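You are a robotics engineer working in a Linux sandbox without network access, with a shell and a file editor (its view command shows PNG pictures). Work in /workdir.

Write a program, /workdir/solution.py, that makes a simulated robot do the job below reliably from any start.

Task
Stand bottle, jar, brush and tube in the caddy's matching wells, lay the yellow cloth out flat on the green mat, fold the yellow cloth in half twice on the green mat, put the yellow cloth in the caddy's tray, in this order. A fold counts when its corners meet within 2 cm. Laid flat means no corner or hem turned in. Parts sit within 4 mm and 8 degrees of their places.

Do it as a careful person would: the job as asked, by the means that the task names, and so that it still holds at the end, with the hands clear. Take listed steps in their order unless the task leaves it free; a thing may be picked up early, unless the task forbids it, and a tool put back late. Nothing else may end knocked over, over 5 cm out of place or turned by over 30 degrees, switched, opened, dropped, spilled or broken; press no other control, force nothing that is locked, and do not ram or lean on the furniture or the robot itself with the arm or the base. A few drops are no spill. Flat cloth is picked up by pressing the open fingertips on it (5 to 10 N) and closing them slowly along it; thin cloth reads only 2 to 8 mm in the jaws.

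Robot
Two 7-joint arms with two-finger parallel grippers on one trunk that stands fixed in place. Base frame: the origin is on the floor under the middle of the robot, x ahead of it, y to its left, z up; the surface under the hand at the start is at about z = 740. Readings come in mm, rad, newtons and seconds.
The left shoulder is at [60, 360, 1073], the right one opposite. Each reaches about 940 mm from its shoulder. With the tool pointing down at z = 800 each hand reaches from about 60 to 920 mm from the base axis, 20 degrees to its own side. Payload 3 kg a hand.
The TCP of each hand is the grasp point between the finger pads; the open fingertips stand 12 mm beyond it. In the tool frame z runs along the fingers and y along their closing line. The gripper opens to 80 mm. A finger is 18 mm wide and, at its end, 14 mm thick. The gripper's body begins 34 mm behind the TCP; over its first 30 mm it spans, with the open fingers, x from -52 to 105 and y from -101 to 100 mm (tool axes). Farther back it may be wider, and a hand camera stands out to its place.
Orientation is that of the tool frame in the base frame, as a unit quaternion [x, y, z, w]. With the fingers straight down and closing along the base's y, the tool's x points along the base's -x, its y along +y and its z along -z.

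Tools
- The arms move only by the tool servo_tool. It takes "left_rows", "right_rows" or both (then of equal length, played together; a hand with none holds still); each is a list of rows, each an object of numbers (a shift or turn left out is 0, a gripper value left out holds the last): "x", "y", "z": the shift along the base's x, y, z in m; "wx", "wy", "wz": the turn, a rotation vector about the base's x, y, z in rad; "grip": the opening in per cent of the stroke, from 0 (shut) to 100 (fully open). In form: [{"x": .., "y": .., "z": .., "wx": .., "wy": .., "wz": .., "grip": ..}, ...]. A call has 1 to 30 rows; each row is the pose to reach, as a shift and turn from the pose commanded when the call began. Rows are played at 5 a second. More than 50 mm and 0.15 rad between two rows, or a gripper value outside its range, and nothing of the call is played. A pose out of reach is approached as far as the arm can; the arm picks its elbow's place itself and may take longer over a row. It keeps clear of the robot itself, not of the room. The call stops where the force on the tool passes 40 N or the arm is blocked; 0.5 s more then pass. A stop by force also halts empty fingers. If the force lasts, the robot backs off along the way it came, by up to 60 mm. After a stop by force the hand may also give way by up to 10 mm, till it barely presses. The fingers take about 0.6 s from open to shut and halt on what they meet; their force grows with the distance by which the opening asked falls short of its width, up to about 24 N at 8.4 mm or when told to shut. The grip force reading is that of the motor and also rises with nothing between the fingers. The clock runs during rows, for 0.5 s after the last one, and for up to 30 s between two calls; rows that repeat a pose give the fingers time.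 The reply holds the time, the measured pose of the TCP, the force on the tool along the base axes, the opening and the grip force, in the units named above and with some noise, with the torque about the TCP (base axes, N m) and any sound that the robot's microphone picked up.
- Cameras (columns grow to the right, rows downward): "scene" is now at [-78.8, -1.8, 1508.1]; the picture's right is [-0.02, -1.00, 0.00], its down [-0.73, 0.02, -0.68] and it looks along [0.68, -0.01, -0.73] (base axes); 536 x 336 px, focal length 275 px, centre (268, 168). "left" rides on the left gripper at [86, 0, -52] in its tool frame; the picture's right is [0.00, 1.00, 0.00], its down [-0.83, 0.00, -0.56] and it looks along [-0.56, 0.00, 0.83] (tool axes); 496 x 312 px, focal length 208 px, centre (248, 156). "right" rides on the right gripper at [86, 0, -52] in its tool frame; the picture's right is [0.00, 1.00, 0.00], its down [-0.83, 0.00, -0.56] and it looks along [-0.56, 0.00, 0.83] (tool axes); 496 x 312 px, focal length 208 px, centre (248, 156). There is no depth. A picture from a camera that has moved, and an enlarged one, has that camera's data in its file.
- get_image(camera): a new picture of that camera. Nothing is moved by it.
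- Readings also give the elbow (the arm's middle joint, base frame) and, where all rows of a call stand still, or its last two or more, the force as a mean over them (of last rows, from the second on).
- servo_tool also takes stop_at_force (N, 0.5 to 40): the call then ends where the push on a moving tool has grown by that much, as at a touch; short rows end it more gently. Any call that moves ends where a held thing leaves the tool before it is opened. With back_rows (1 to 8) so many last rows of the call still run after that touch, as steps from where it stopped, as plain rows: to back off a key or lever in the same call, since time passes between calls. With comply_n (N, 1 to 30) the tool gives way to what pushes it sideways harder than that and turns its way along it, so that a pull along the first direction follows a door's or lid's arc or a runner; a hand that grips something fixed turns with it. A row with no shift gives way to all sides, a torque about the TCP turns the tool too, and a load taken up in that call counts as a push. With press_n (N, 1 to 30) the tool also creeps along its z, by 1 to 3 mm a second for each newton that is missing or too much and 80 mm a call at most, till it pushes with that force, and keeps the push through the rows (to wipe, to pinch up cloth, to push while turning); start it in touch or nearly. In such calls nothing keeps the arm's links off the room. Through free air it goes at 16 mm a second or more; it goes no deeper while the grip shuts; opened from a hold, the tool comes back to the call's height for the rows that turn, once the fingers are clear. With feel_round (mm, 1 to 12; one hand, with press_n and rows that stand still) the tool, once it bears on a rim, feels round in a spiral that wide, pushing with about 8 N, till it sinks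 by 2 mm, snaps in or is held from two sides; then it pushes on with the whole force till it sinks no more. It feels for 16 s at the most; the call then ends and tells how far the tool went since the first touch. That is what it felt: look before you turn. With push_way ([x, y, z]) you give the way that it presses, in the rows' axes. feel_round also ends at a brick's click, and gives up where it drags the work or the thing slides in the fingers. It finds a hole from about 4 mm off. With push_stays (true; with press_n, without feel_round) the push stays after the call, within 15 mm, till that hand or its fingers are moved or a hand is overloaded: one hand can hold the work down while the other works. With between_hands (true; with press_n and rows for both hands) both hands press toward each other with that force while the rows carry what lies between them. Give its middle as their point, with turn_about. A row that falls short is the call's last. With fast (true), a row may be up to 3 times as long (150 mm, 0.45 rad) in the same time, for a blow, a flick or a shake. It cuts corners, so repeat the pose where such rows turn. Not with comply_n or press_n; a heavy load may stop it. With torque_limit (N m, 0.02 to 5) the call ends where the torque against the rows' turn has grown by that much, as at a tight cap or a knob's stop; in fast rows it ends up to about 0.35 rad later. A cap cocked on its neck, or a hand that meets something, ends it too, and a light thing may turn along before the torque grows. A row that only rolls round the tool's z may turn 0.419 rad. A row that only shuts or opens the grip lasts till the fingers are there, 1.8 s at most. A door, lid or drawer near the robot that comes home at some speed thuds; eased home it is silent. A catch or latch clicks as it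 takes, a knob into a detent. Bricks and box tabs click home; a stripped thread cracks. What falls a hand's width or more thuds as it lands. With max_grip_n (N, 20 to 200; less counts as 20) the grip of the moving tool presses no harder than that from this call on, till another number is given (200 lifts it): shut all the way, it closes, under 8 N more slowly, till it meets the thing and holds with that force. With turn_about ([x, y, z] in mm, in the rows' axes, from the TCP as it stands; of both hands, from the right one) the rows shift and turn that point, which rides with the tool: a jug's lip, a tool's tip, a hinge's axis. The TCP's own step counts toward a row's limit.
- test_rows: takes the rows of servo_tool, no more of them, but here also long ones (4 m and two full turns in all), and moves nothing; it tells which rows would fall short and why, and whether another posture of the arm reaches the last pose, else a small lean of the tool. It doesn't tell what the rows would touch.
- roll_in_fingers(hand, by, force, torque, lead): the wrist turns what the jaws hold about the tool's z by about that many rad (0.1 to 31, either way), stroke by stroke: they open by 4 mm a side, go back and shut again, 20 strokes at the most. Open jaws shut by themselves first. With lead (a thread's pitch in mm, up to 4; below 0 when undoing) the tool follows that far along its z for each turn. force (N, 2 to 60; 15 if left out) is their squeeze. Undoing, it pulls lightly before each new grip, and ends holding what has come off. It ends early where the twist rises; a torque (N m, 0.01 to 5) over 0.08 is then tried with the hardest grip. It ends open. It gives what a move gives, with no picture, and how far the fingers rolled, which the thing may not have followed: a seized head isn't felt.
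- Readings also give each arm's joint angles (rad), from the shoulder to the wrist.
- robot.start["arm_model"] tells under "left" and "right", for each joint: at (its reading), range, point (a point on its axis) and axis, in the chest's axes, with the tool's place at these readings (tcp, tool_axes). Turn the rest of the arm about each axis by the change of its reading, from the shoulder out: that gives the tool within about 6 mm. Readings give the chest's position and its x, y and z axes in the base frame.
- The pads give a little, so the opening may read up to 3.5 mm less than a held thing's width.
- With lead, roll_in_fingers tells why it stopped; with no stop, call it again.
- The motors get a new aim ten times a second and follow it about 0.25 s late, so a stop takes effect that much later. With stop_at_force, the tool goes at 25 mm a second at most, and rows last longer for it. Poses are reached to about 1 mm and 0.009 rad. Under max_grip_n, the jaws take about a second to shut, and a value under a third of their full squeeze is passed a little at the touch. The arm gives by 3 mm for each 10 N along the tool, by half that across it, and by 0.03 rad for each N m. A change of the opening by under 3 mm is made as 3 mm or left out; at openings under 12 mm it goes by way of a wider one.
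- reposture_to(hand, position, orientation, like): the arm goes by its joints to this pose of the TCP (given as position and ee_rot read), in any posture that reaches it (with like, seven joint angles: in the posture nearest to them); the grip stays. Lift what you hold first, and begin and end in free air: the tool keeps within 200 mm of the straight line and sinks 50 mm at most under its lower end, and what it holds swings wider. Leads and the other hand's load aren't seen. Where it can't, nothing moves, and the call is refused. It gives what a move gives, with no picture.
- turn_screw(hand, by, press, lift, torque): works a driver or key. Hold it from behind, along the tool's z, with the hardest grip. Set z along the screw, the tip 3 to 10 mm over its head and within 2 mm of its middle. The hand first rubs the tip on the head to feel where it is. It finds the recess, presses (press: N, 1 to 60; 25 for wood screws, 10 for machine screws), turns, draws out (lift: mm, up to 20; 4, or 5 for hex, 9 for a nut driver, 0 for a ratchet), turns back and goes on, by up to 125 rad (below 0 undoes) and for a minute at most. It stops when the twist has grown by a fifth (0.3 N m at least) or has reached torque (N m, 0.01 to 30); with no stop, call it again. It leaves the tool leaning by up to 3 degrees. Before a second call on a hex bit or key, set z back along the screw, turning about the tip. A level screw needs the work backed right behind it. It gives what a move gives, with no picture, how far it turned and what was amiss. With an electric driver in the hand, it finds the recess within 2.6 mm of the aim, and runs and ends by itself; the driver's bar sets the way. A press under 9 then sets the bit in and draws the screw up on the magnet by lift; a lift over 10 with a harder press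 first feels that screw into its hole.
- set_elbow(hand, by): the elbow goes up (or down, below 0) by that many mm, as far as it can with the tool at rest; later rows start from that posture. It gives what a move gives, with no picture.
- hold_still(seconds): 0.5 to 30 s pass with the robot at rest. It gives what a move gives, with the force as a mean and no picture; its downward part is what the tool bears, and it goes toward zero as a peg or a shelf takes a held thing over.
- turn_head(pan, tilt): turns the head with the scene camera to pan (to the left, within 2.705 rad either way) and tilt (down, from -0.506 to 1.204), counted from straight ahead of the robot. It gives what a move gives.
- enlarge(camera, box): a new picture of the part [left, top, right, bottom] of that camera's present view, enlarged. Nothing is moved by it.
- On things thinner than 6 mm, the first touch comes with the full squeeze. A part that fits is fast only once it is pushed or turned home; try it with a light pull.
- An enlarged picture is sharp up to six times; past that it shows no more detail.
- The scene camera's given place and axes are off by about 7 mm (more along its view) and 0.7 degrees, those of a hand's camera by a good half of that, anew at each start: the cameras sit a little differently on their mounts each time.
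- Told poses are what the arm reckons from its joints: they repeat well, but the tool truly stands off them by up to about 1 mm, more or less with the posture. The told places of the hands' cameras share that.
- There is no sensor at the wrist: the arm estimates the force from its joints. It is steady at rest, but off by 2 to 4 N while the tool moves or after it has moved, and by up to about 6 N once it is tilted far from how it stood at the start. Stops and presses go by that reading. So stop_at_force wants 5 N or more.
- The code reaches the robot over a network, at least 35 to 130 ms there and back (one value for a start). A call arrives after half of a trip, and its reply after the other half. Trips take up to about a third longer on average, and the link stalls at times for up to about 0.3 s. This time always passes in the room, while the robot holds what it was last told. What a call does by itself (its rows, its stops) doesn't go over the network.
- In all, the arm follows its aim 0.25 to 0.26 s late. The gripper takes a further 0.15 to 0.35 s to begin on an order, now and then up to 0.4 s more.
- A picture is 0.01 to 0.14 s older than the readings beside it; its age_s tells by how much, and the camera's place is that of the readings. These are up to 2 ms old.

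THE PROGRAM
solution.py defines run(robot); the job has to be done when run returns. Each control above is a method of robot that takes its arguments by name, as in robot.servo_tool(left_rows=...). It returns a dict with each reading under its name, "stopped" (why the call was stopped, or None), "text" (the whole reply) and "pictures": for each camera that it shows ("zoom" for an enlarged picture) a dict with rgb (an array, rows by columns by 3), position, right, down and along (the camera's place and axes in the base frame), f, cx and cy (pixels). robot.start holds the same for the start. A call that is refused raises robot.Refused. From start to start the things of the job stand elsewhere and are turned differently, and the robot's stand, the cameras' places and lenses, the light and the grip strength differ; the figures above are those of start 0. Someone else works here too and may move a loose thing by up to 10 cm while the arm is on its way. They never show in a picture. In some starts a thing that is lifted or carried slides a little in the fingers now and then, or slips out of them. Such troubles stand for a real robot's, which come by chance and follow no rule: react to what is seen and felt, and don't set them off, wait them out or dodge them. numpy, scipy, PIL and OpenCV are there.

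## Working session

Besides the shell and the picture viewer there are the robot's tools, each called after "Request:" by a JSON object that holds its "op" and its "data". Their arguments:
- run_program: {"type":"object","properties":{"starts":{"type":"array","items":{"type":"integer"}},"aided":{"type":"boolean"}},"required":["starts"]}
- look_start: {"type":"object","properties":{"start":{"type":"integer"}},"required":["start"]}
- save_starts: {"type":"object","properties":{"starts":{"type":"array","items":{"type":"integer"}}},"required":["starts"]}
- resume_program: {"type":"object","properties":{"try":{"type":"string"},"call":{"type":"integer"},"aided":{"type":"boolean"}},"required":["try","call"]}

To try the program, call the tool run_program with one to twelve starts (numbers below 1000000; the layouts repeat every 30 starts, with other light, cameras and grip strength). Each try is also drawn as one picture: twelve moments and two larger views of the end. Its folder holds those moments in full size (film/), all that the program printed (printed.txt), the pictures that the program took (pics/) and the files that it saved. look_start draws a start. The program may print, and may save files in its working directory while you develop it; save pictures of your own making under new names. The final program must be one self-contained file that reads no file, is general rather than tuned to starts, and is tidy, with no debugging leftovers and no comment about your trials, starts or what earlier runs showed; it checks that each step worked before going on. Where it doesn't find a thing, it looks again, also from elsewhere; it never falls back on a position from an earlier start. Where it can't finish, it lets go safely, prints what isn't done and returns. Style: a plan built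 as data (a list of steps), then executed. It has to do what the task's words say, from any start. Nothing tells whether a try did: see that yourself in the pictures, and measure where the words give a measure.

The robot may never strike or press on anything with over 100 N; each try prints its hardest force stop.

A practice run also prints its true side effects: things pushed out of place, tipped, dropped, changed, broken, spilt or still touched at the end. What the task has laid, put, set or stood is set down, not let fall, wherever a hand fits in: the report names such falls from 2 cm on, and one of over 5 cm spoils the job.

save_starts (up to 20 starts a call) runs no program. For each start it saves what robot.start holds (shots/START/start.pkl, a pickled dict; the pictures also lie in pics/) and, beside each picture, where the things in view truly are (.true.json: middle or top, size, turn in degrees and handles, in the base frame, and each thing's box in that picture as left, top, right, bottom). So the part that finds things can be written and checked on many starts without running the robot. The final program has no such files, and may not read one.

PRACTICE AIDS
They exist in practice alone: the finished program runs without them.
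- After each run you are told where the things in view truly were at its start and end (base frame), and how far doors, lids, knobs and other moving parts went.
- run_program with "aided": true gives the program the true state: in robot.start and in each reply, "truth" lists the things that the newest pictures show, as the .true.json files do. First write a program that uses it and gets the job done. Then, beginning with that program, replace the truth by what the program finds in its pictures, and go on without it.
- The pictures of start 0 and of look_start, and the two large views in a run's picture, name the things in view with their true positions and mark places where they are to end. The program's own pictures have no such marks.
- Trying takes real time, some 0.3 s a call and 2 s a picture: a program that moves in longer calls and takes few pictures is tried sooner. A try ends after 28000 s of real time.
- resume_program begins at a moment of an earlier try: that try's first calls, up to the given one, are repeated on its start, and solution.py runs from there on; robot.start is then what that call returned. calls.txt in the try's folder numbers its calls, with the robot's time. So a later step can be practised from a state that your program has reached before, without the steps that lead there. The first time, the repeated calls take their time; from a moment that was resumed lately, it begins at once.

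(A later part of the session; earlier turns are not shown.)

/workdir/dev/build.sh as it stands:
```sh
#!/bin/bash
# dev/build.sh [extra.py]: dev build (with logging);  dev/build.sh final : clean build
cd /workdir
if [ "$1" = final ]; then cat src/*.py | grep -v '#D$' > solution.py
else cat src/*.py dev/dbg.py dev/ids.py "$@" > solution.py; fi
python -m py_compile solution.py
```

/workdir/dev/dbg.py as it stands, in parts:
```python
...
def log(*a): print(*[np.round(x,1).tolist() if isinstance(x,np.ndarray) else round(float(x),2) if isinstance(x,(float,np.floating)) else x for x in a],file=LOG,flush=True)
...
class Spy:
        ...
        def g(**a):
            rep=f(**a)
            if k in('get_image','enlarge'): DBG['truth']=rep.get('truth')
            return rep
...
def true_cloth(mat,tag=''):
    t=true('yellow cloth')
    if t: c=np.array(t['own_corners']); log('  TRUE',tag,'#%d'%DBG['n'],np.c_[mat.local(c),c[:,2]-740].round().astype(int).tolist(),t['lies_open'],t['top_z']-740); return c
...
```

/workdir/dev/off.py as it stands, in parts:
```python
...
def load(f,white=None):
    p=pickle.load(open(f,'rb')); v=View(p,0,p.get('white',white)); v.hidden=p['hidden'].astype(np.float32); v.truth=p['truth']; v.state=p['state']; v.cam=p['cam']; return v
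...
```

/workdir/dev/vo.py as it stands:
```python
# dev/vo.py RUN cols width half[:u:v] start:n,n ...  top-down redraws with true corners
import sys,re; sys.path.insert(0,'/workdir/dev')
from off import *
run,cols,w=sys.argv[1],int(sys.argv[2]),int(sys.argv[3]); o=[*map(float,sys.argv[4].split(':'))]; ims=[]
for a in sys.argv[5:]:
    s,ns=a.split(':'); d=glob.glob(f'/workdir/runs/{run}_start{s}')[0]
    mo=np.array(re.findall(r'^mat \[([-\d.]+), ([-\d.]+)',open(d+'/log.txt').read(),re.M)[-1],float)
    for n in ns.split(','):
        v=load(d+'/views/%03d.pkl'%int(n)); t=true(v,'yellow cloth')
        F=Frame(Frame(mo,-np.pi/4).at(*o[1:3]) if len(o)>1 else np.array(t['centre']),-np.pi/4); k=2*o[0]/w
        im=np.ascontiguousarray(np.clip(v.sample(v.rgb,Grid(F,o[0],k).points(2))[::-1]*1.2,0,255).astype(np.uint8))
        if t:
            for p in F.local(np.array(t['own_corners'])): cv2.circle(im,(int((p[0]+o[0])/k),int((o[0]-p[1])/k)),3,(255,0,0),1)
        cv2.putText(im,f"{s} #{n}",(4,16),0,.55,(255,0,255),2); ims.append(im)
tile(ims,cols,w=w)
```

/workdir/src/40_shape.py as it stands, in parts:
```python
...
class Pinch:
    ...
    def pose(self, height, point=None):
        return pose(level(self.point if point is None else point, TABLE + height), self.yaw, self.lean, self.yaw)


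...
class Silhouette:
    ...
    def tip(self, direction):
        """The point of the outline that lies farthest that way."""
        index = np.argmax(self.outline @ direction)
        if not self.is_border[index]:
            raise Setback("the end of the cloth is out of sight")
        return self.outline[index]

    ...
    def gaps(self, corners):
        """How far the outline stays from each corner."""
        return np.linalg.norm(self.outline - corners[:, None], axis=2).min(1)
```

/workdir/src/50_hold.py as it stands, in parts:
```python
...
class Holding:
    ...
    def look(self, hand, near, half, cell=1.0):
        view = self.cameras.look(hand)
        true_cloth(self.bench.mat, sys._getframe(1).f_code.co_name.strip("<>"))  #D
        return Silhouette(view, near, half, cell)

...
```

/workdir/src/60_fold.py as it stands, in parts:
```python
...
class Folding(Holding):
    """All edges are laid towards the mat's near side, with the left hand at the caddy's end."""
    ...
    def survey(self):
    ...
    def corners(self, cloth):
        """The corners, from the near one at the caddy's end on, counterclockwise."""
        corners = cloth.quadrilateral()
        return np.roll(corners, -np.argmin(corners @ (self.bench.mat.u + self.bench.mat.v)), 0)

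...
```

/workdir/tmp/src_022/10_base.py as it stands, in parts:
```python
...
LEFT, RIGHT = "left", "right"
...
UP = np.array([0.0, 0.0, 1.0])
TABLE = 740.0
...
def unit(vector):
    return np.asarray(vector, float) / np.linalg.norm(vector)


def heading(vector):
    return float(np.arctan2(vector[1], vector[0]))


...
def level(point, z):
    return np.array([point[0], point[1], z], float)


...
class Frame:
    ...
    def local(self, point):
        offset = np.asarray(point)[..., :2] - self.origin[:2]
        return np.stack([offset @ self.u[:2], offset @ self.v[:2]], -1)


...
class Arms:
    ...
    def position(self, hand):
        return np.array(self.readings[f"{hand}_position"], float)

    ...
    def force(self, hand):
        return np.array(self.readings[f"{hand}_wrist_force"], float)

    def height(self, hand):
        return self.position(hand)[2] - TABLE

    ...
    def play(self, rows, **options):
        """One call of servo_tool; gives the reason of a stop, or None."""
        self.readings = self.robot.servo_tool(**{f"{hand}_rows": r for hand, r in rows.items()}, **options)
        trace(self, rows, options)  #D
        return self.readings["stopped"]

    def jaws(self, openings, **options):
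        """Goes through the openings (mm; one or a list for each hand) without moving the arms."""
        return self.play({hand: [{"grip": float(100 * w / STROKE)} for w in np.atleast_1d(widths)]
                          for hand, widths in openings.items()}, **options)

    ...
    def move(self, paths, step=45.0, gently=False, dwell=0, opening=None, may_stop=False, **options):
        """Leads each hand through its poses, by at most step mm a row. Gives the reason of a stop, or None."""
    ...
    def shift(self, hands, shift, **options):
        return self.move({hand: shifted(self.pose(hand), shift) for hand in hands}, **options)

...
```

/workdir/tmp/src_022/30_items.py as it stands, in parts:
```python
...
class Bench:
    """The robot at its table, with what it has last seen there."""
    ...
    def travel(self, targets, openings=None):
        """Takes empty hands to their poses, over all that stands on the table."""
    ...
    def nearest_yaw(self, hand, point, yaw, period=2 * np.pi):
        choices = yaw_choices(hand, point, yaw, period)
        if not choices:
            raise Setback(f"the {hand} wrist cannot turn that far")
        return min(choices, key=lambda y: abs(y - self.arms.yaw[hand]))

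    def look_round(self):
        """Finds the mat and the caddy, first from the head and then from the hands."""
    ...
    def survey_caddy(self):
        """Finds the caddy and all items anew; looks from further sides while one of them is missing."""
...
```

```bash
cd /workdir && python - <<'E'
import pickle,glob,numpy as np
for s in (3,4):
    print('start',s)
    for f in sorted(glob.glob(f'runs/023_start{s}/views/*.pkl'))[::3][:24]:
        v=pickle.load(open(f,'rb')); st=v['state']
        print(f[-7:-4],st['time'],np.round(st['right_joint angles'],2),np.round(st['right_position']),'|',np.round(st['left_joint angles'],2))
st=pickle.load(open(glob.glob('shots/*/start.pkl')[0],'rb'))
for j in st['arm_model']['right']['joints'] if 'joints' in st['arm_model']['right'] else [st['arm_model']['right']]: print(j)
E
```

```text
start 3
001 2.4 [ 0.03 -0.34 -0.23  2.48 -0.09  0.99 -0.14] [ 480. -451. 1049.] | [-0.1  -0.45 -0.    2.59  0.    1.   -0.1 ]
004 10.1 [ 0.01 -0.34 -0.22  2.48 -0.08  1.   -0.15] [ 480. -450. 1050.] | [ 0.29 -0.3   0.27  2.55  0.1   0.88 -0.3 ]
007 17.0 [ 0.25  0.15 -0.03  1.81  0.    1.18 -0.55] [ 649. -228. 1100.] | [ 0.26 -0.36  0.2   2.64  0.09  0.85 -0.4 ]
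010 34.0 [ 0.42  0.86 -0.15  1.63  0.18  0.68  0.96] [ 712. -167.  762.] | [-0.1  -0.45 -0.    2.59  0.    1.   -0.1 ]
013 52.6 [ 0.11  0.44  0.07  2.03 -0.04  0.68 -1.36] [ 650. -252.  870.] | [ 0.4   0.8   0.28  1.61 -0.29  0.77 -0.8 ]
016 78.5 [ 0.64  0.42 -0.13  1.98  0.08  0.74  0.47] [590. -57. 891.] | [-0.09  1.02  0.48  1.42  0.06  0.69 -1.46]
019 100.0 [-0.02  0.44 -0.02  1.54  0.12  1.1  -1.16] [ 754. -367. 1040.] | [ 0.46  0.82  0.22  0.99 -0.14  1.14 -0.28]
022 116.6 [ 0.8   0.06 -0.46  2.    0.03  1.09 -0.46] [ 593. -171. 1069.] | [-0.29 -0.46  0.18  2.58  0.09  1.02 -0.18]
025 146.4 [ 0.56  0.47 -0.38  2.03  0.27  0.69 -1.57] [ 651. -252.  870.] | [ 0.22  0.72  0.44  1.57 -0.35  0.94 -0.8 ]
028 166.0 [ 0.72 -0.12 -0.44  2.28 -0.06  0.98 -1.25] [ 540. -224. 1040.] | [-0.08  0.01  0.56  2.14 -0.01  0.99 -1.08]
031 188.3 [ 0.89  0.92 -0.4   1.61  0.49  0.73 -0.09] [645. -11. 759.] | [-0.18  1.06  0.59  1.42 -0.1   0.69 -1.37]
034 214.3 [ 2.17 -0.25 -1.75  2.   -0.28  1.11 -0.24] [ 593. -171. 1070.] | [-0.43 -0.48  0.32  2.59  0.17  1.01 -0.24]
037 218.2 [ 2.49 -0.96 -2.25  1.83 -0.86  0.79 -0.86] [ 686. -240.  801.] | [ 0.23  0.74  0.53  1.88 -0.75  0.62  1.18]
040 240.2 [ 2.52 -1.02 -2.3   1.82 -0.94  0.74 -0.8 ] [ 676. -234.  759.] | [ 0.29  0.82  0.46  1.84 -0.79  0.57  1.22]
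043 272.9 [ 2.16 -0.99 -1.41  1.93 -0.97  1.5   0.2 ] [ 592. -171. 1070.] | [-0.63 -0.52  0.5   2.58  0.28  1.04 -0.33]
046 291.3 [ 2.23 -1.23 -1.31  1.91 -1.16  1.69  0.29] [ 592. -171. 1070.] | [-0.63 -0.52  0.5   2.58  0.27  1.04 -0.33]
049 299.6 [ 2.23 -1.24 -1.31  1.91 -1.17  1.69  0.29] [ 594. -171. 1069.] | [-0.63 -0.51  0.5   2.58  0.27  1.04 -0.33]
052 315.9 [ 2.24 -1.24 -1.31  1.9  -1.17  1.7   0.29] [ 593. -170. 1070.] | [-0.63 -0.51  0.5   2.58  0.27  1.04 -0.33]
055 324.1 [ 2.24 -1.26 -1.29  1.9  -1.18  1.72  0.29] [ 593. -172. 1070.] | [-0.63 -0.52  0.5   2.58  0.27  1.04 -0.33]
058 342.1 [ 2.23 -1.23 -1.31  1.91 -1.17  1.69  0.29] [ 593. -171. 1070.] | [-0.62 -0.52  0.5   2.58  0.27  1.04 -0.33]
061 350.3 [ 2.23 -1.22 -1.31  1.91 -1.16  1.69  0.28] [ 592. -170. 1070.] | [-0.62 -0.51  0.5   2.58  0.27  1.04 -0.33]
064 367.1 [ 2.23 -1.23 -1.31  1.91 -1.17  1.7   0.29] [ 592. -171. 1070.] | [-0.62 -0.51  0.5   2.58  0.27  1.04 -0.33]
067 375.8 [ 2.24 -1.25 -1.3   1.9  -1.18  1.72  0.29] [ 593. -170. 1069.] | [-0.62 -0.51  0.49  2.58  0.27  1.04 -0.33]
start 4
001 2.0 [ 0.07 -0.34 -0.28  2.48 -0.1   1.   -0.13] [ 480. -450. 1050.] | [-0.04 -0.46 -0.06  2.59 -0.03  1.   -0.08]
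004 12.0 [ 0.06 -0.34 -0.26  2.48 -0.1   1.   -0.13] [ 481. -449. 1051.] | [ 0.34 -0.12  0.25  2.37  0.04  0.88 -0.23]
007 19.5 [ 0.26  0.25 -0.11  1.67  0.03  1.23 -0.64] [ 686. -262. 1100.] | [ 0.29 -0.21  0.18  2.5   0.05  0.86 -0.34]
010 34.9 [ 0.41  0.94 -0.22  1.48  0.27  0.75  0.86] [ 749. -200.  760.] | [-0.05 -0.46 -0.05  2.59 -0.03  1.   -0.08]
013 53.4 [ 0.11  0.52  0.    1.89 -0.    0.74 -1.45] [ 688. -285.  870.] | [ 0.58  0.82  0.14  1.54 -0.14  0.79 -0.04]
016 79.0 [ 0.65  0.48 -0.22  1.92  0.14  0.76  0.35] [628. -91. 890.] | [ 0.01  1.18  0.46  1.09  0.02  0.82 -1.41]
019 97.8 [ 0.05  0.58 -0.12  1.33  0.19  1.19 -1.18] [ 789. -365. 1041.] | [ 0.51  0.9   0.18  0.96 -0.14  0.78 -0.25]
022 113.7 [ 0.76  0.15 -0.52  1.9   0.08  1.11 -0.57] [ 631. -204. 1070.] | [-0.22 -0.46  0.12  2.59  0.06  1.01 -0.15]
025 143.0 [ 0.54  0.56 -0.45  1.89  0.33  0.76 -1.66] [ 687. -285.  870.] | [ 0.31  0.88  0.39  1.27 -0.34  1.06 -0.83]
028 161.0 [ 0.72 -0.03 -0.53  2.18 -0.01  0.99 -1.38] [ 578. -261. 1040.] | [ 0.05  0.17  0.48  1.96 -0.08  1.02 -1.  ]
031 181.0 [ 0.86  1.03 -0.52  1.45  0.62  0.83  0.11] [699. -57. 759.] | [-0.03  1.2   0.53  1.1  -0.07  0.82 -1.36]
034 204.3 [ 2.26 -0.37 -1.87  1.89 -0.39  1.17 -0.25] [ 630. -204. 1070.] | [-0.3  -0.46  0.19  2.59  0.1   1.01 -0.19]
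037 208.4 [ 2.46 -1.07 -2.23  1.62 -0.87  0.91 -1.05] [ 737. -299.  802.] | [ 0.41  0.84  0.42  1.63 -0.61  0.71  1.14]
040 232.9 [ 2.43 -1.34 -2.06  1.53 -1.17  1.05 -1.13] [ 737. -272.  755.] | [ 0.4   0.92  0.38  1.63 -0.63  0.62  0.93]
043 246.4 [ 2.41 -1.18 -2.1   1.59 -1.02  1.01 -0.97] [ 739. -287.  802.] | [ 0.38  0.82  0.42  1.68 -0.61  0.69  1.11]
046 256.8 [ 2.4  -1.19 -2.09  1.59 -1.03  1.01 -0.96] [ 738. -290.  802.] | [ 0.42  0.9   0.37  1.65 -0.64  0.62  1.14]
049 280.9 [ 2.45 -1.3  -2.1   1.54 -1.13  1.01 -1.14] [ 736. -271.  755.] | [ 0.42  0.92  0.36  1.62 -0.61  0.61  0.92]
052 293.9 [ 2.63 -0.8  -2.21  2.14 -1.19  0.7   1.28] [ 564. -115.  802.] | [ 0.15  0.99  0.37  1.32 -0.26  0.84 -1.09]
055 316.5 [ 2.16 -0.83 -1.55  1.84 -0.84  1.4   0.04] [ 630. -205. 1070.] | [-0.26 -0.46  0.16  2.59  0.08  1.01 -0.17]
058 320.8 [ 2.31 -1.32 -1.95  1.62 -1.22  1.12 -0.88] [ 729. -287.  802.] | [ 0.41  0.81  0.39  1.68 -0.58  0.67  1.1 ]
061 342.4 [ 2.33 -1.36 -2.    1.63 -1.26  1.06 -0.86] [ 720. -284.  759.] | [ 0.46  0.92  0.34  1.59 -0.59  0.65  1.1 ]
064 365.2 [ 2.17 -0.86 -1.54  1.84 -0.87  1.42  0.04] [ 632. -204. 1070.] | [-0.72 -0.55  0.58  2.58  0.33  1.05 -0.37]
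067 373.4 [ 2.23 -1.23 -1.34  1.81 -1.19  1.7   0.18] [ 631. -205. 1070.] | [-0.71 -0.55  0.58  2.58  0.33  1.05 -0.37]
{'at': [0.33842, 0.26232, 0.07121, 1.74498, -0.02059, 1.13516, 0.41609], 'range': [[-2.86234, 2.86234], [-1.72788, 1.72788], [-2.86234, 2.86234], [0.10472, 3.03687], [-2.86234, 2.86234], [-0.57596, 3.12414], [-3.64774, 2.07694]], 'point': [[60.0, -360.0, 0.0], [60.0, -360.0, 0.0], [137.3, -332.8, 305.2], [210.3, -300.9, 283.9], [561.3, -147.7, 196.6], [561.3, -147.7, 196.6], [641.8, -112.2, 89.6]], 'axis': [[0.0, 0.0, 1.0], [-0.332, 0.9433, 0.0], [0.2446, 0.0861, 0.9658], [-0.396, 0.9181, 0.0185], [0.8293, 0.3662, -0.422], [-0.404, 0.9147, -0.0001], [0.0, -0.0002, -1.0]], 'slides': [False, False, False, False, False, False, False], 'tcp': [641.8, -112.2, -10.4], 'tool_axes': [[-1.0, 0.0002, 0.0], [0.0002, 1.0, -0.0002], [0.0, -0.0002, -1.0]]}
```

```bash
cd /workdir && cat dev/ik.py dev/mock.py dev/mock_script.py dev/off.py dev/vt.py dev/vs.py
```

```text
import pickle,numpy as np,sys
from scipy.spatial.transform import Rotation as Rot
from scipy.optimize import least_squares
DOWN = Rot.from_quat([0, 1, 0, 0])
def rot_of(p): return Rot.from_rotvec([p[4], -p[3], 0]) * Rot.from_euler('z', p[5]) * DOWN
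def pose(xyz, yaw, tilt=0.0, toward=0.0): return np.r_[xyz, tilt*np.cos(toward), tilt*np.sin(toward), yaw]
AM=pickle.load(open('/workdir/shots/0/start.pkl','rb'))['arm_model']
def rv(a,t):
    K=np.array([[0,-a[2],a[1]],[a[2],0,-a[0]],[-a[1],a[0],0]]); return np.eye(3)+np.sin(t)*K+(1-np.cos(t))*K@K
def fk(h,q,full=False):
    m=AM[h]; R=np.eye(3); t=np.zeros(3); P=[];A=[]
    for i in range(7):
        a=np.array(m['axis'][i]); a=a/np.linalg.norm(a); p=np.array(m['point'][i])+[0,0,1073]
        P.append(R@p+t); A.append(R@a)
        Ri=rv(a,q[i]-m['at'][i]); t=t+R@(p-Ri@p); R=R@Ri
    X=R@(np.array(m['tcp'])+[0,0,1073])+t; Rt=R@np.array(m['tool_axes']).T
    return (X,Rt,np.array(P),np.array(A)) if full else (X,Rt)
def ik(h,p,q0,it=40):
    lim=np.array(AM[h]['range']); q=np.array(q0,float); Rg=rot_of(p).as_matrix(); mid=lim.mean(1); half=(lim[:,1]-lim[:,0])/2
    for _ in range(it):
        X,R,P,A=fk(h,q,True); e=np.r_[(p[:3]-X)/300,Rot.from_matrix(Rg@R.T).as_rotvec()]
        J=np.vstack([np.cross(A,X-P).T/300,A.T]); Ji=J.T@np.linalg.inv(J@J.T+1e-3*np.eye(6))
        g=-((q-mid)/half)**7*0.3
        dq=Ji@e+(np.eye(7)-np.linalg.pinv(J)@J)@g; dq*=min(1,0.2/np.abs(dq).max()); q=np.clip(q+dq,lim[:,0],lim[:,1])
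    X,R=fk(h,q); return q,np.linalg.norm(X-p[:3]),np.linalg.norm(Rot.from_matrix(Rg@R.T).as_rotvec()),np.min(np.r_[q-lim[:,0],lim[:,1]-q])
def follow(h,ways,q=None,n=8):
    if q is None: q=np.array(AM[h]['at'])
    p=pose(fk(h,AM[h]['at'])[0],0)
    for w in ways:
        for t in np.linspace(0,1,n+1)[1:]: q,e,er,m=ik(h,p+(w-p)*t,q,8)
        p=w
    return ik(h,p,q,30)
U=np.array([.7071,-.7071,0]); V=np.array([.7071,.7071,0]); Z=np.array([0,0,1.])
def M(u,v,z): return np.array([827,-191,740.])+u*U+v*V+[0,0,z]
if __name__=='__main__':
  for h,azs in (('left',(-30,-60,-90,-120,-150)),('right',(20,50,80,110,140))):
    for z in (180,300):
      for tilt in (45,60,75,90):
        out=[]
        for az in azs:
            a=np.radians(az); q,e,er,m=follow(h,[pose(M(-220,-20,z),a,np.radians(tilt),a)])
            out.append(f'{az}: {e:3.0f} {er:.2f} m{m:.2f}')
        print(h,z,tilt,' | '.join(out))
# smoke test of the motion code with a kinematic stand-in: python dev/mock.py [dx dy]
import sys,os,pickle; os.makedirs('/workdir/tmp/mock',exist_ok=True); os.chdir('/workdir/tmp/mock')
exec(open('/workdir/solution.py').read())
def keep(*a): pass
class Fake:
    class Refused(Exception): pass
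    def __init__(s):
        s.start=pickle.load(open('/workdir/shots/0/start.pkl','rb')); s.S={k:v for k,v in s.start.items() if k not in('pictures','arm_model')}; s.S.update(stopped=None,text=''); s.poly=None; s.least=1e9; s.taut=240
    def servo_tool(s,left_rows=None,right_rows=None,**o):
        n=0; P={}
        for h,rows in ((LEFT,left_rows),(RIGHT,right_rows)):
            if not rows: continue
            assert 1<=len(rows)<=30 and n in(0,len(rows)); n=len(rows); k=3 if o.get('fast') else 1
            A=np.array([[0]*6]+[[r.get(c,0) for c in('x','y','z','wx','wy','wz')] for r in rows],float)
            assert np.linalg.norm(np.diff(A[:,:3],axis=0),axis=1).max()<=.05*k,'row too long'
            R=Rotation.from_rotvec(A[:,3:]); assert (R[1:]*R[:-1].inv()).magnitude().max()<=.15*k,'row turns too far'
            s.S[h+'_position']=list(np.array(s.S[h+'_position'])+1000*A[-1,:3]); s.S[h+'_ee_rot']=list((R[-1]*Rotation.from_quat(s.S[h+'_ee_rot'])).as_quat())
            if o.get('press_n'): s.S[h+'_position'][2]=754
            g=[r['grip'] for r in rows if 'grip' in r]
            if g: assert 0<=min(g) and max(g)<=100; s.S[h+'_gripper_width']=max(g[-1]*.8,2.2); s.S[h+'_grip_force']=24*(g[-1]==0)
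        if o.get('stop_at_force')==6 and right_rows and abs(right_rows[-1].get('z',0))<1e-6:
            d=np.subtract(s.S['right_position'],s.S['left_position']); s.S['right_position']=list(s.S['left_position']+unit(d)*s.taut); return dict(s.S,stopped='force')
        s.S['time']+=n*.2+.5; return dict(s.S)
    def hold_still(s,seconds): s.S['time']+=seconds; return dict(s.S)
    def pic(s,camera):
        if camera=='scene': p=dict(s.start['pictures']['scene'])
        else:
            R=Rotation.from_quat(s.S[camera+'_ee_rot']); p=dict(position=s.S[camera+'_position']+R.apply([86,0,-52]),right=R.apply([0,1,0]),down=R.apply([-.829,0,-.559]),along=R.apply([-.559,0,.829]),f=208,cx=248,cy=156,rgb=np.zeros((312,496,3)))
        v=View(p,0,np.ones(3)); px=np.stack(np.meshgrid(np.arange(v.rgb.shape[1]),np.arange(v.rgb.shape[0])),-1)+.5; X=v.on_level(px,742)[...,:2]
        im=np.full(v.rgb.shape,200,np.uint8); inside=v.rays(px)[...,2]<0
        for a,b in zip(s.poly,np.roll(s.poly,-1,0)): inside&=(b[0]-a[0])*(X[...,1]-a[1])-(b[1]-a[1])*(X[...,0]-a[0])>0
        im[inside]=(210,170,30); p['rgb']=im; return p
    def get_image(s,camera): return dict(s.S,pictures={camera:s.pic(camera)})
    def enlarge(s,camera,box): return dict(s.S,pictures={'zoom':s.pic(camera)})
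d=np.array([*map(float,sys.argv[1:3])] or [0,0])
r=Fake(); b=Bench(r); b.mat=m=Frame(np.array([827,-191.])+d,-np.pi/4); b.mat_half=np.array([310,185.]); b.caddy=Frame(m.at(-435,-54),m.angle); b.standing={i:b.caddy.at(*i.well,FLOOR) for i in ITEMS}
b.cameras.white={c:np.full(3,200.) for c in('scene',LEFT,RIGHT)}
f=Folding(b)
def rect(u0,u1,v0,v1): r.poly=m.at([u0,u1,u1,u0],[v0,v0,v1,v1])
def tri(tip,d): r.poly=np.array([tip,tip-150*d+140*across(d),tip-150*d-140*across(d)])
_f=Arms.follow
def follow(s,samples,*a,**k):
    P={h:samples[h] if h in samples else [s.pose(h)]*len(next(iter(samples.values()))) for h in HANDS}
    g=min(gap_between({LEFT:l,RIGHT:q}) for l,q in zip(P[LEFT],P[RIGHT])); room=min(b.room(p,s.width(h)) for h in samples for p in samples[h])
    far=[h for h in samples for p in samples[h] if not within_reach(h,shifted(p,-6*towards(bearing(h,p)))) or p[5] not in yaw_choices(h,p,p[5])]
    if g<20 or room<6 or far: print('  !',[x.name for x in __import__('traceback').extract_stack()[1:-1]],'gap',round(g),'room',round(room),far[:1])
    return _f(s,samples,*a,**k)
Arms.follow=follow
def T(n): print(n,round(r.S['time']))
exec(open('/workdir/dev/mock_script.py').read())
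DBG['bench']=b
b.park(*HANDS); rect(-80,80,-80,50); f.survey(); f.take_hem(); n=f.trail_lowest_corner(); tri(n-20*LEFTWARD,LEFTWARD); f.take_tip(LEFT,n,LEFTWARD); r.taut=330
n=f.trail_next_corner(); tri(n+20*AHEAD+20*LEFTWARD,-AHEAD); f.take_tip(RIGHT,n,-AHEAD); r.taut=240; f.trail_side(); T('spread')
rect(-265,27,-160,120); f.survey(); f.lay_out(); T('near'); rect(-271,21,-148,144); f.check_flat(); f.lay_out(); T('side'); f.flicks=3; f.survey(); r.taut=274; f.lay_out(); T('turn')
f.survey(); f.fold_once(); T('fold1'); rect(-271,21,-150,-4); f.check_half()
f.fold_again(); T('fold2'); rect(-210,-64,-143,3); f.check_quarter(); f.put_away(); T('tray'); rect(-508,-362,-127,19); f.check_put_away(); f.let_go()
rect(-290,0,-148,142); f.survey(); f.take_edge(f.edge(-m.v)); f.swing_round(f.lane(-145)); f.let_go(); T('letgo2')
f.survey(); f.take_hem(); f.trail_lowest_corner(); f.let_go(); T('letgo1')
# offline helpers: from off import *
import glob,pickle,os,sys
_src=''.join(open(f).read() for f in sorted(glob.glob('/workdir/src/*.py')))
exec(_src)
np.set_printoptions(precision=1,suppress=True,linewidth=170)
def log(*a): pass
def load(f,white=None):
    p=pickle.load(open(f,'rb')); v=View(p,0,p.get('white',white)); v.hidden=p['hidden'].astype(np.float32); v.truth=p['truth']; v.state=p['state']; v.cam=p['cam']; return v
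def true(v,name):
    for t in v.truth or []:
        if name in t['name']: return t
def save(name,im): cv2.imwrite('/workdir/tmp/'+name+'.png',np.clip(im,0,255).astype(np.uint8)[...,::-1] if im.ndim==3 else np.clip(im,0,255).astype(np.uint8))
def tile(ims,cols,name='s',w=None):
    ims=[np.dstack([i]*3) if i.ndim==2 else i for i in ims]
    if w: ims=[cv2.resize(np.float32(i),(w,int(w*i.shape[0]/i.shape[1])),interpolation=cv2.INTER_AREA if w<i.shape[1] else cv2.INTER_CUBIC) for i in ims]
    H=max(i.shape[0] for i in ims); W=max(i.shape[1] for i in ims); out=np.zeros((H*-(-len(ims)//cols),W*cols,3))
    for k,i in enumerate(ims): out[k//cols*H:k//cols*H+i.shape[0],k%cols*W:k%cols*W+i.shape[1]]=i
    save(name,out)
# dev/vt.py RUN cols width start:n ... raw views with true corners marked
import sys,re; sys.path.insert(0,'/workdir/dev')
from off import *
run,cols,w=sys.argv[1],int(sys.argv[2]),int(sys.argv[3]); ims=[]
for a in sys.argv[4:]:
    s,ns=a.split(':')
    for n in ns.split(','):
        v=load(glob.glob(f'/workdir/runs/{run}_start{s}*/views/%03d.pkl'%int(n))[0]); im=np.ascontiguousarray(np.clip(v.rgb*1.15,0,255).astype(np.uint8)); t=true(v,'yellow cloth')
        if t:
            for p in v.project(np.array(t['own_corners'])): cv2.circle(im,tuple(np.int32(p)),4,(255,0,0),1)
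        cv2.putText(im,f"{s} #{n} {v.cam}",(4,18),0,.7,(255,0,255),2); ims.append(im)
tile(ims,cols,w=w)
# dev/vs.py RUN cols width tag[:ortho half] start...   -> tiles of the views with this tag in log
import sys,re; sys.path.insert(0,'/workdir/dev')
from off import *
run,cols,w,tag=sys.argv[1],int(sys.argv[2]),int(sys.argv[3]),sys.argv[4]
tag,*o=tag.split(':'); ims=[]
dirs=[f'/workdir/runs/{run}_start{s}' for s in sys.argv[5:]] or sorted(glob.glob(f'/workdir/runs/{run}_*'),key=lambda d:int(re.findall(r'start(\d+)',d)[0]))
for d in dirs:
    L=open(d+'/log.txt').read(); mm=re.findall(r'^mat \[([-\d.]+), ([-\d.]+)',L,re.M); mo=np.array(mm[-1],float) if mm else np.array([827,-191.])
    for t,n in re.findall(r'TRUE (%s) #(\d+)'%tag,L):
        v=load(d+'/views/%03d.pkl'%int(n)); im=v.rgb
        if o:
            c=Frame(mo,-np.pi/4).at(*map(float,o[1:3])) if len(o)>1 else np.array(true(v,'yellow cloth')['centre'])
            im=v.sample(v.rgb,Grid(Frame(c,-np.pi/4),float(o[0]),2*float(o[0])/w).points(2))[::-1]*1.25
        im=np.ascontiguousarray(np.clip(im,0,255).astype(np.uint8)); cv2.putText(im,f"{d.split('start')[1]} {t} {n}",(4,16),0,.55,(255,0,255),2); ims.append(im)
tile(ims,cols,w=w); print(len(ims))
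```

```bash
cd /workdir && for s in 0 1 7; do echo == $s; awk '/DONE.*in half$/{f=1} f' runs/023_start$s/log.txt | grep -E "TRUE|pinch" | head -11 | cut -c1-200; done; python dev/vo.py 023 4 380 190 0:36,42,47 1:40,46 7:57,63,68
```

```text
== 0
  TRUE aim #37 [[-277, -151, 1], [-267, -150, 4], [25, -158, 6], [18, -158, 3]] 0.5 13.0
  TRUE pinched #38 [[-262, -134, 1], [-252, -135, 8], [8, -156, 7], [2, -156, 3]] 0.43 48.0
 pinch right 197.7 [-126.2, -87.0] 50.0 lean 0.0 z 14.5 w 2.8 24.2 OK
  TRUE prelay #39 [[46, -109, 29], [26, -100, 40], [59, -127, 30], [49, -110, 26]] 0.1 199.0
  TRUE drawn #40 [[-62, -127, 1], [-83, -117, 1], [-52, -141, 3], [-61, -125, 8]] 0.25 58.0
  TRUE survey #42 [[-91, -130, 1], [-114, -119, 1], [-89, -144, 7], [-95, -128, 9]] 0.26 37.0
  TRUE aim #43 [[-91, -130, 1], [-114, -119, 1], [-89, -144, 7], [-95, -128, 9]] 0.26 37.0
  TRUE pinched #44 [[-93, -124, 1], [-116, -114, 1], [-95, -134, 5], [-83, -117, 1]] 0.24 40.0
 pinch right 228.4 [-200.5, -59.7] 44.0 lean 0.0 z 15.4 w 2.8 24.1 OK
  TRUE drawn #45 [[-330, -112, 31], [-321, -104, 30], [-357, -124, 20], [-344, -101, 14]] 0.22 67.0
  TRUE landed #46 [[-330, -112, 31], [-322, -103, 30], [-357, -124, 19], [-344, -100, 14]] 0.22 66.0
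== 1
  TRUE aim #41 [[-261, -156, 1], [-254, -156, 5], [32, -122, 8], [32, -121, 2]] 0.5 10.0
  TRUE pinched #42 [[-257, -155, 1], [-243, -153, 5], [17, -123, 10], [26, -119, 1]] 0.47 24.0
 pinch right 223.4 [-120.8, -68.4] 40.0 lean 0.0 z 15.4 w 2.2 20.0 OK
  TRUE prelay #43 [[-65, -37, 1], [40, -135, 33], [69, -131, 31], [70, -47, 3]] 0.18 180.0
  TRUE drawn #44 [[-163, -28, 1], [-71, -140, 3], [-56, -146, 16], [-26, -49, 3]] 0.25 47.0
  TRUE survey #46 [[-168, -28, 1], [-75, -141, 3], [-61, -146, 15], [-30, -49, 3]] 0.26 47.0
  TRUE survey #48 [[-168, -28, 1], [-75, -141, 3], [-61, -146, 15], [-30, -49, 3]] 0.26 47.0
  TRUE survey #50 [[-168, -28, 1], [-75, -141, 3], [-61, -146, 15], [-30, -49, 3]] 0.26 47.0
  TRUE pinched #51 [[-168, -40, 1], [-83, -152, 14], [-75, -161, 21], [-31, -52, 3]] 0.25 45.0
 pinch right 256.0 [-124.0, -141.8] 42.0 lean 0.0 z 14.9 w 2.2 24.4 OK
  TRUE hang #52 [[-235, 76, 62], [-280, 100, 222], [-293, 124, 407], [-286, 56, 123]] 0.1 421.0
== 7
  TRUE aim #58 [[-266, -156, 1], [-260, -160, 10], [33, -136, 5], [26, -137, 1]] 0.51 10.0
  TRUE pinched #59 [[-260, -154, 1], [-252, -157, 9], [16, -133, 5], [11, -134, 1]] 0.46 27.0
 pinch right 331.2 [-124.0, -81.0] 40.0 lean 0.0 z 14.1 w 2.0 42.5 OK
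  TRUE prelay #60 [[45, -110, 1], [30, -126, 30], [75, -122, 31], [63, -82, 15]] 0.1 179.0
  TRUE drawn #61 [[-50, -117, 1], [-71, -134, 1], [-52, -133, 10], [-42, -88, 1]] 0.24 41.0
  TRUE survey #63 [[-83, -116, 1], [-105, -134, 1], [-86, -132, 9], [-77, -88, 1]] 0.26 39.0
  TRUE aim #64 [[-83, -116, 1], [-105, -134, 1], [-86, -132, 9], [-77, -88, 1]] 0.26 39.0
  TRUE pinched #65 [[-84, -112, 1], [-104, -129, 1], [-99, -122, 6], [-83, -78, 7]] 0.23 46.0
 pinch right 363.3 [-196.4, -57.3] 44.0 lean 0.0 z 15.4 w 2.9 42.8 OK
  TRUE drawn #66 [[-311, -127, 22], [-326, -134, 20], [-377, -134, 13], [-354, -89, 9]] 0.25 66.0
  TRUE landed #67 [[-311, -127, 22], [-326, -134, 20], [-377, -134, 15], [-354, -89, 9]] 0.25 65.0
```

View /workdir/tmp/s.png

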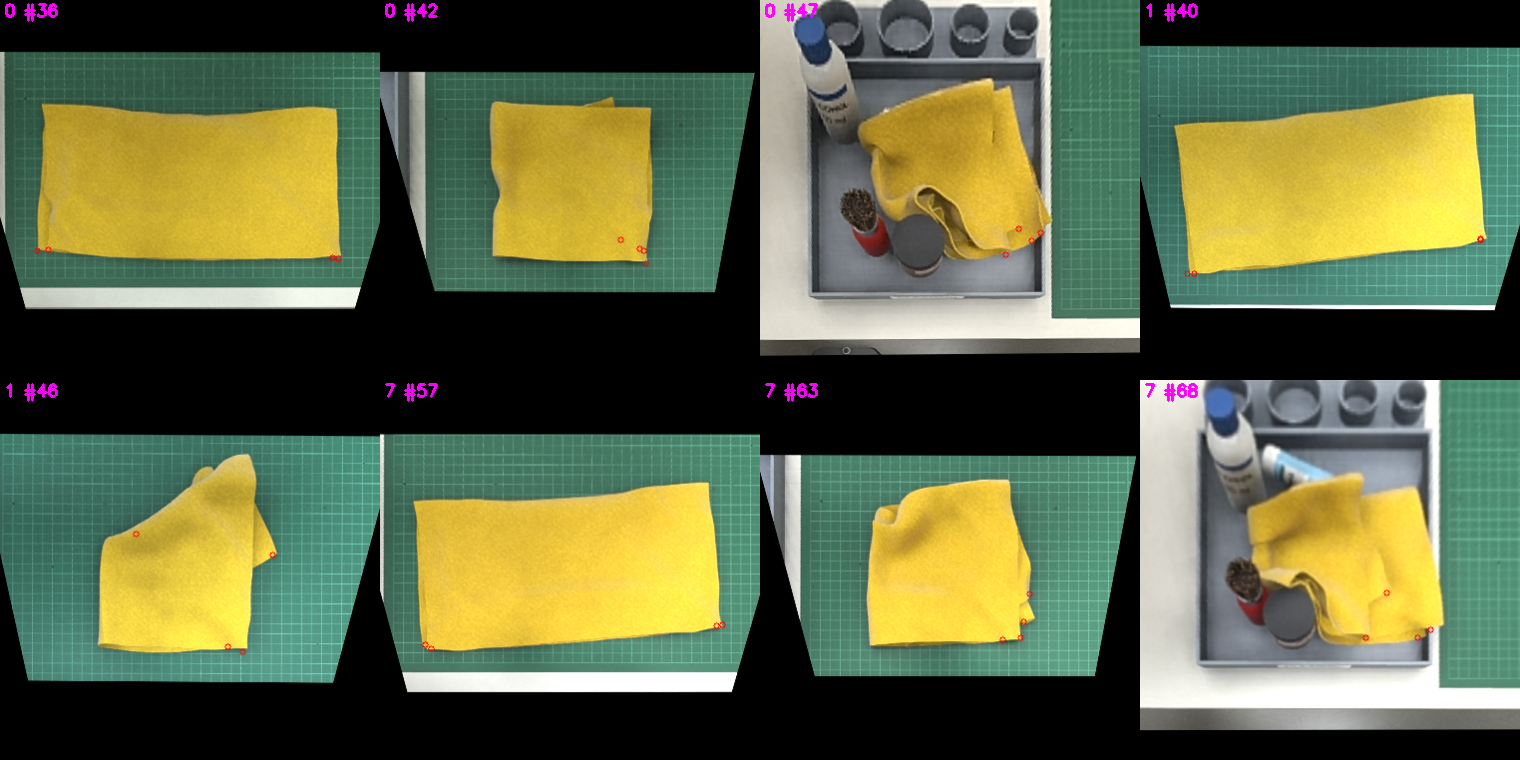

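```bash
cd /workdir && python dev/sum.py 023 8 9 10 12 17 | cut -c1-200 | grep -v "fell short\|out of reach" | awk '{k=$0; gsub(/[0-9]+/,"",k); if(k!=p)print; p=k}' | head -50; python dev/vo.py 023 6 260 200 0:22,29 1:26,33 2:22,46 3:22,35 4:22,35,42,51 5:24,37,46,53 7:22,29,36,43,50 8:22 12:22 17:22
```

```text
== start8
   o0.21#9 SPREAD R1.9 L2.4 s274 R1.9 s241 o0.45#22 | 115 
   SPREAD R1.9 L1.5 s365 R2.2 s253 o0.66#35 | 213 
   SPREAD R2.0 L2.2 s322 Rx R2.4 s240 o0.66#50 | 320 
   o0.28#56 | 365 
== start9
   o0.21#9 SPREAD R1.9 L2.3 s314 R1.9 s222 o0.58#22 | 115 
   SPREAD R1.9 L3.4 s259 R2.1 s233 o0.5#35 | 207 
   o0.18#51 | 352 
== start10
   o0.25#17 | 87 
   SPREAD R2.4 L3.6 s284 R2.2 s231 o0.62#30 | 181 
   SPREAD R1.9 Lx L2.2 s364 R2.4 s184 o0.78#45 | 287 
   TURN L2.2 R2.2 s226 o0.63#52 | 325 
   o0.22#55 | 371 
== start12
   o0.21#9 SPREAD R1.9 L2.5 s317 R1.5 s219 o0.59#22 | 114 
   NEAR Lx R2.3 L2.1 s230 o0.97#31 st8 g[11,5,3,1] t[11,5,3,1] a854 | 167 
   TURN Lx R2.3 L2.1 s227 o0.7#40 | 218 
   NEAR L2.1 R1.9 s250 o0.95#47 st10 g[8,12,2,1] t[8,15,5,13] a838 | 259 
   SIDE Lx R2.1 Lx L2.1 s229 o0.95#58 st27 g[6,4,38,1] t[9,3,72,10] a829 | 325 
   SIDE L2.3 R2.1 s236 o0.94#65 st11 g[4,2,0,13] t[10,5,3,12] a824 | 365 
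   TURN L2.1 R2.3 s241 o0.8#72 st45 g[2,2,59,2] t[5,2,139,2] a704 | 405 
== start17
   o0.21#9 SPREAD R2.1 L2.4 s301 R2.1 s254 o0.63#22 | 112 
   SPREAD R2.8 R2.4 Lx L2.1 s330 R2.4 s233 o0.68#38 | 228 
   o0.22#43 m[11,18,29,59,67,80] [113,126,181,182] st22 g[4,23,2,52] | 291 
   o0.18#55 | 419 
```

View /workdir/tmp/s.png

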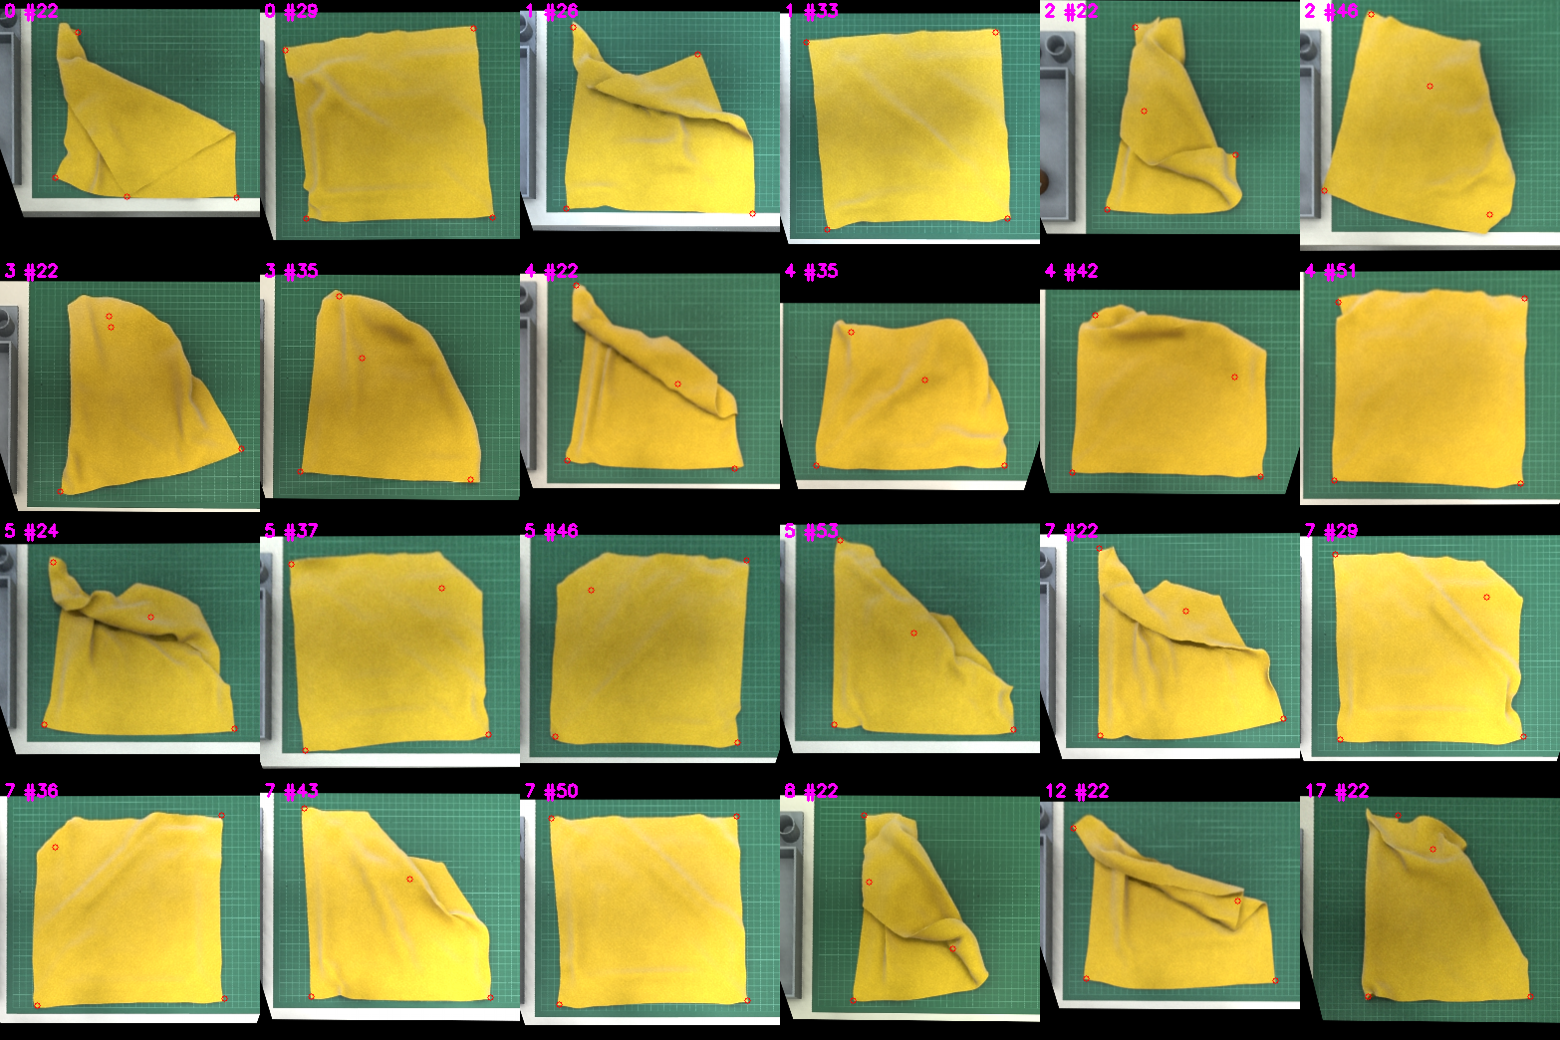

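```bash
cd /workdir && cat dev/ids.py | cut -c1-200 | head -8; grep -n " whole" runs/023_start{3,4,17,5,9,10,8}/log.txt | cut -c1-120 | awk '!s[$0]++' | head -40 | awk '{print $1,$3,$4,$5,$6}' | column -c 200; grep -nE " 19[5-9]\.[0-9]" runs/023_start7/calls.txt | cut -c1-120; head -3 runs/023_start7/calls.txt | cut -c1-200
```

```text
START_IDS={0: [585.0, 352.9, 978.2], 1: [481.4, 411.8, 1045.0], 2: [598.9, 338.4, 1065.6], 3: [446.6, 369.8, 985.5], 4: [490.5, 294.4, 1006.5], 5: [586.3, 349.4, 1040.2], 6: [480.7, 376.1, 1026.0], 7:
def start_id(robot):
    return min(START_IDS,key=lambda k:np.linalg.norm(np.array(START_IDS[k])-robot.start['left_position']))
122:122 196.1 s servo_tool
123:123 198.5 s servo_tool
124:124 198.5 s get_image
125:125 198.8 s get_image
126:126 198.9 s enlarge
1 2.4 s servo_tool
2 2.4 s get_image
3 5.1 s servo_toolbash: column: command not found
```

```bash
cd /workdir && for s in 3 4 17 9 10 8; do echo -n "$s: "; grep -E " whole|ACT|TRUE survey" runs/023_start$s/log.txt | head -9 | sed -E 's/.*survey (#[0-9]+).*/\1/' | tr '\n' ' '; echo; done
cat > dev/x_rub.py <<'E'
def run(robot):
    DBG['sid']=0; robot=Spy(robot)
    bench=Bench(robot); DBG['bench']=bench; f=Folding(bench); A=bench.arms
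    bench.look_round(); bench.survey_caddy(); m=bench.mat
    for k in range(3):
        cloth=f.survey(); cs=f.corners(cloth); g=cloth.gaps(cs); i=int(np.argmax(g))
        if g[i]<8: break
        inward=unit(level(cloth.middle-cs[i],0)); fold=cloth.tip(-inward); depth=(fold-cs[i])@inward; p=cs[i]+(depth+9)*inward
        yaw=bench.nearest_yaw(LEFT,p,heading(inward),np.pi); log('rub',depth,m.local(p),yaw)
        bench.travel({LEFT:pose(level(p,TABLE+45),yaw)},{LEFT:0})
        A.move({LEFT:pose(level(p,TABLE+22),yaw)},step=6)
        A.jaws({LEFT:[0]*6},press_n=8)
        for j in range(4):
            A.play({LEFT:[dict(zip('xyz',map(float,inward*.005*n))) for n in (1,2,3,4)]},press_n=8)
            bench.cameras.look('scene'); true_cloth(m,'rub %d'%j); log(m.local(A.position(LEFT)),A.height(LEFT),A.force(LEFT))
        A.shift([LEFT],50*UP,step=15)
    else: f.survey()
E
dev/build.sh dev/x_rub.py
```

```text
3: #9 ACT spread #22  whole 275.11 [3.4, 3.0] 99.92 ACT spread #35  whole 271.96 [0.5, 2.2] 4.03 ACT near #43 
4: #9 ACT spread #22  whole 264.53 [2.9, 1.2] 9.54 ACT spread #35  whole 292.97 [3.6, 3.1] 7.7 ACT near #42 
17: #9 ACT spread #22  whole 255.99 [5.4, 1.4] 99.7 ACT spread #38  whole 282.85 [7.8, 4.8] 22.92 ACT spread #43 
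9: #9 ACT spread #22  whole 264.11 [8.8, 2.1] 99.05 ACT spread #35  whole 226.43 [4.3, 13.6] 99.31 ACT spread #48 
10: #9 ACT spread #17 ACT spread #30  whole 258.8 [0.5, 2.7] 8.29 ACT spread #45  whole 270.44 [9.8, 1.5] 10.11 
8: #9 ACT spread #22  whole 203.21 [2.6, 8.9] 9.92 ACT spread #35  whole 287.1 [2.5, 5.3] 99.73 ACT spread #50 
```

Request:
{"op": "resume_program", "data": {"try": "023_start7", "call": 126, "aided": true}}

```text
start 7: the program ran to its end; ended at 283 s after 68 calls; force stops 3, the hardest at 40 N; side effects: none; picture: runs/024_start7/film.png
truly, at the start (base frame, mm): alcohol bottle middle [477.0, 223.0, 788.0], turned -45.0 degrees; flux jar middle [481.0, 78.0, 765.0], turned -45.0 degrees; dusting brush middle [407.0, 145.0, 783.0], turned -45.0 degrees; swab tube middle [548.0, 152.0, 778.0], turned -45.0 degrees; yellow cloth middle [819.0, -133.0, 758.0], its own corners [[892.0, -68.0, 741.0], [866.0, -154.0, 741.0], [788.0, -187.0, 744.0], [729.0, -60.0, 741.0]], 21% lying open; green mat top [827.0, -120.0, 740.0], turned -45.0 degrees; caddy's tray top [481.0, 148.0, 744.0], turned -45.0 degrees; cleaning caddy middle [506.0, 173.0, 751.0], turned -45.0 degrees
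truly, at the end (base frame, mm): alcohol bottle middle [477.0, 223.0, 788.0], turned -45.0 degrees; flux jar middle [481.0, 78.0, 765.0], turned -45.0 degrees; dusting brush middle [407.0, 145.0, 783.0], turned -45.0 degrees; swab tube middle [548.0, 152.0, 778.0], turned -45.0 degrees; yellow cloth middle [724.0, -85.0, 747.0], its own corners [[523.0, -56.0, 744.0], [729.0, -259.0, 741.0], [925.0, -47.0, 741.0], [720.0, -53.0, 741.0]], 66% lying open; green mat top [827.0, -120.0, 740.0], turned -45.0 degrees; caddy's tray top [481.0, 148.0, 744.0], turned -45.0 degrees; cleaning caddy middle [506.0, 173.0, 751.0], turned -45.0 degrees
```

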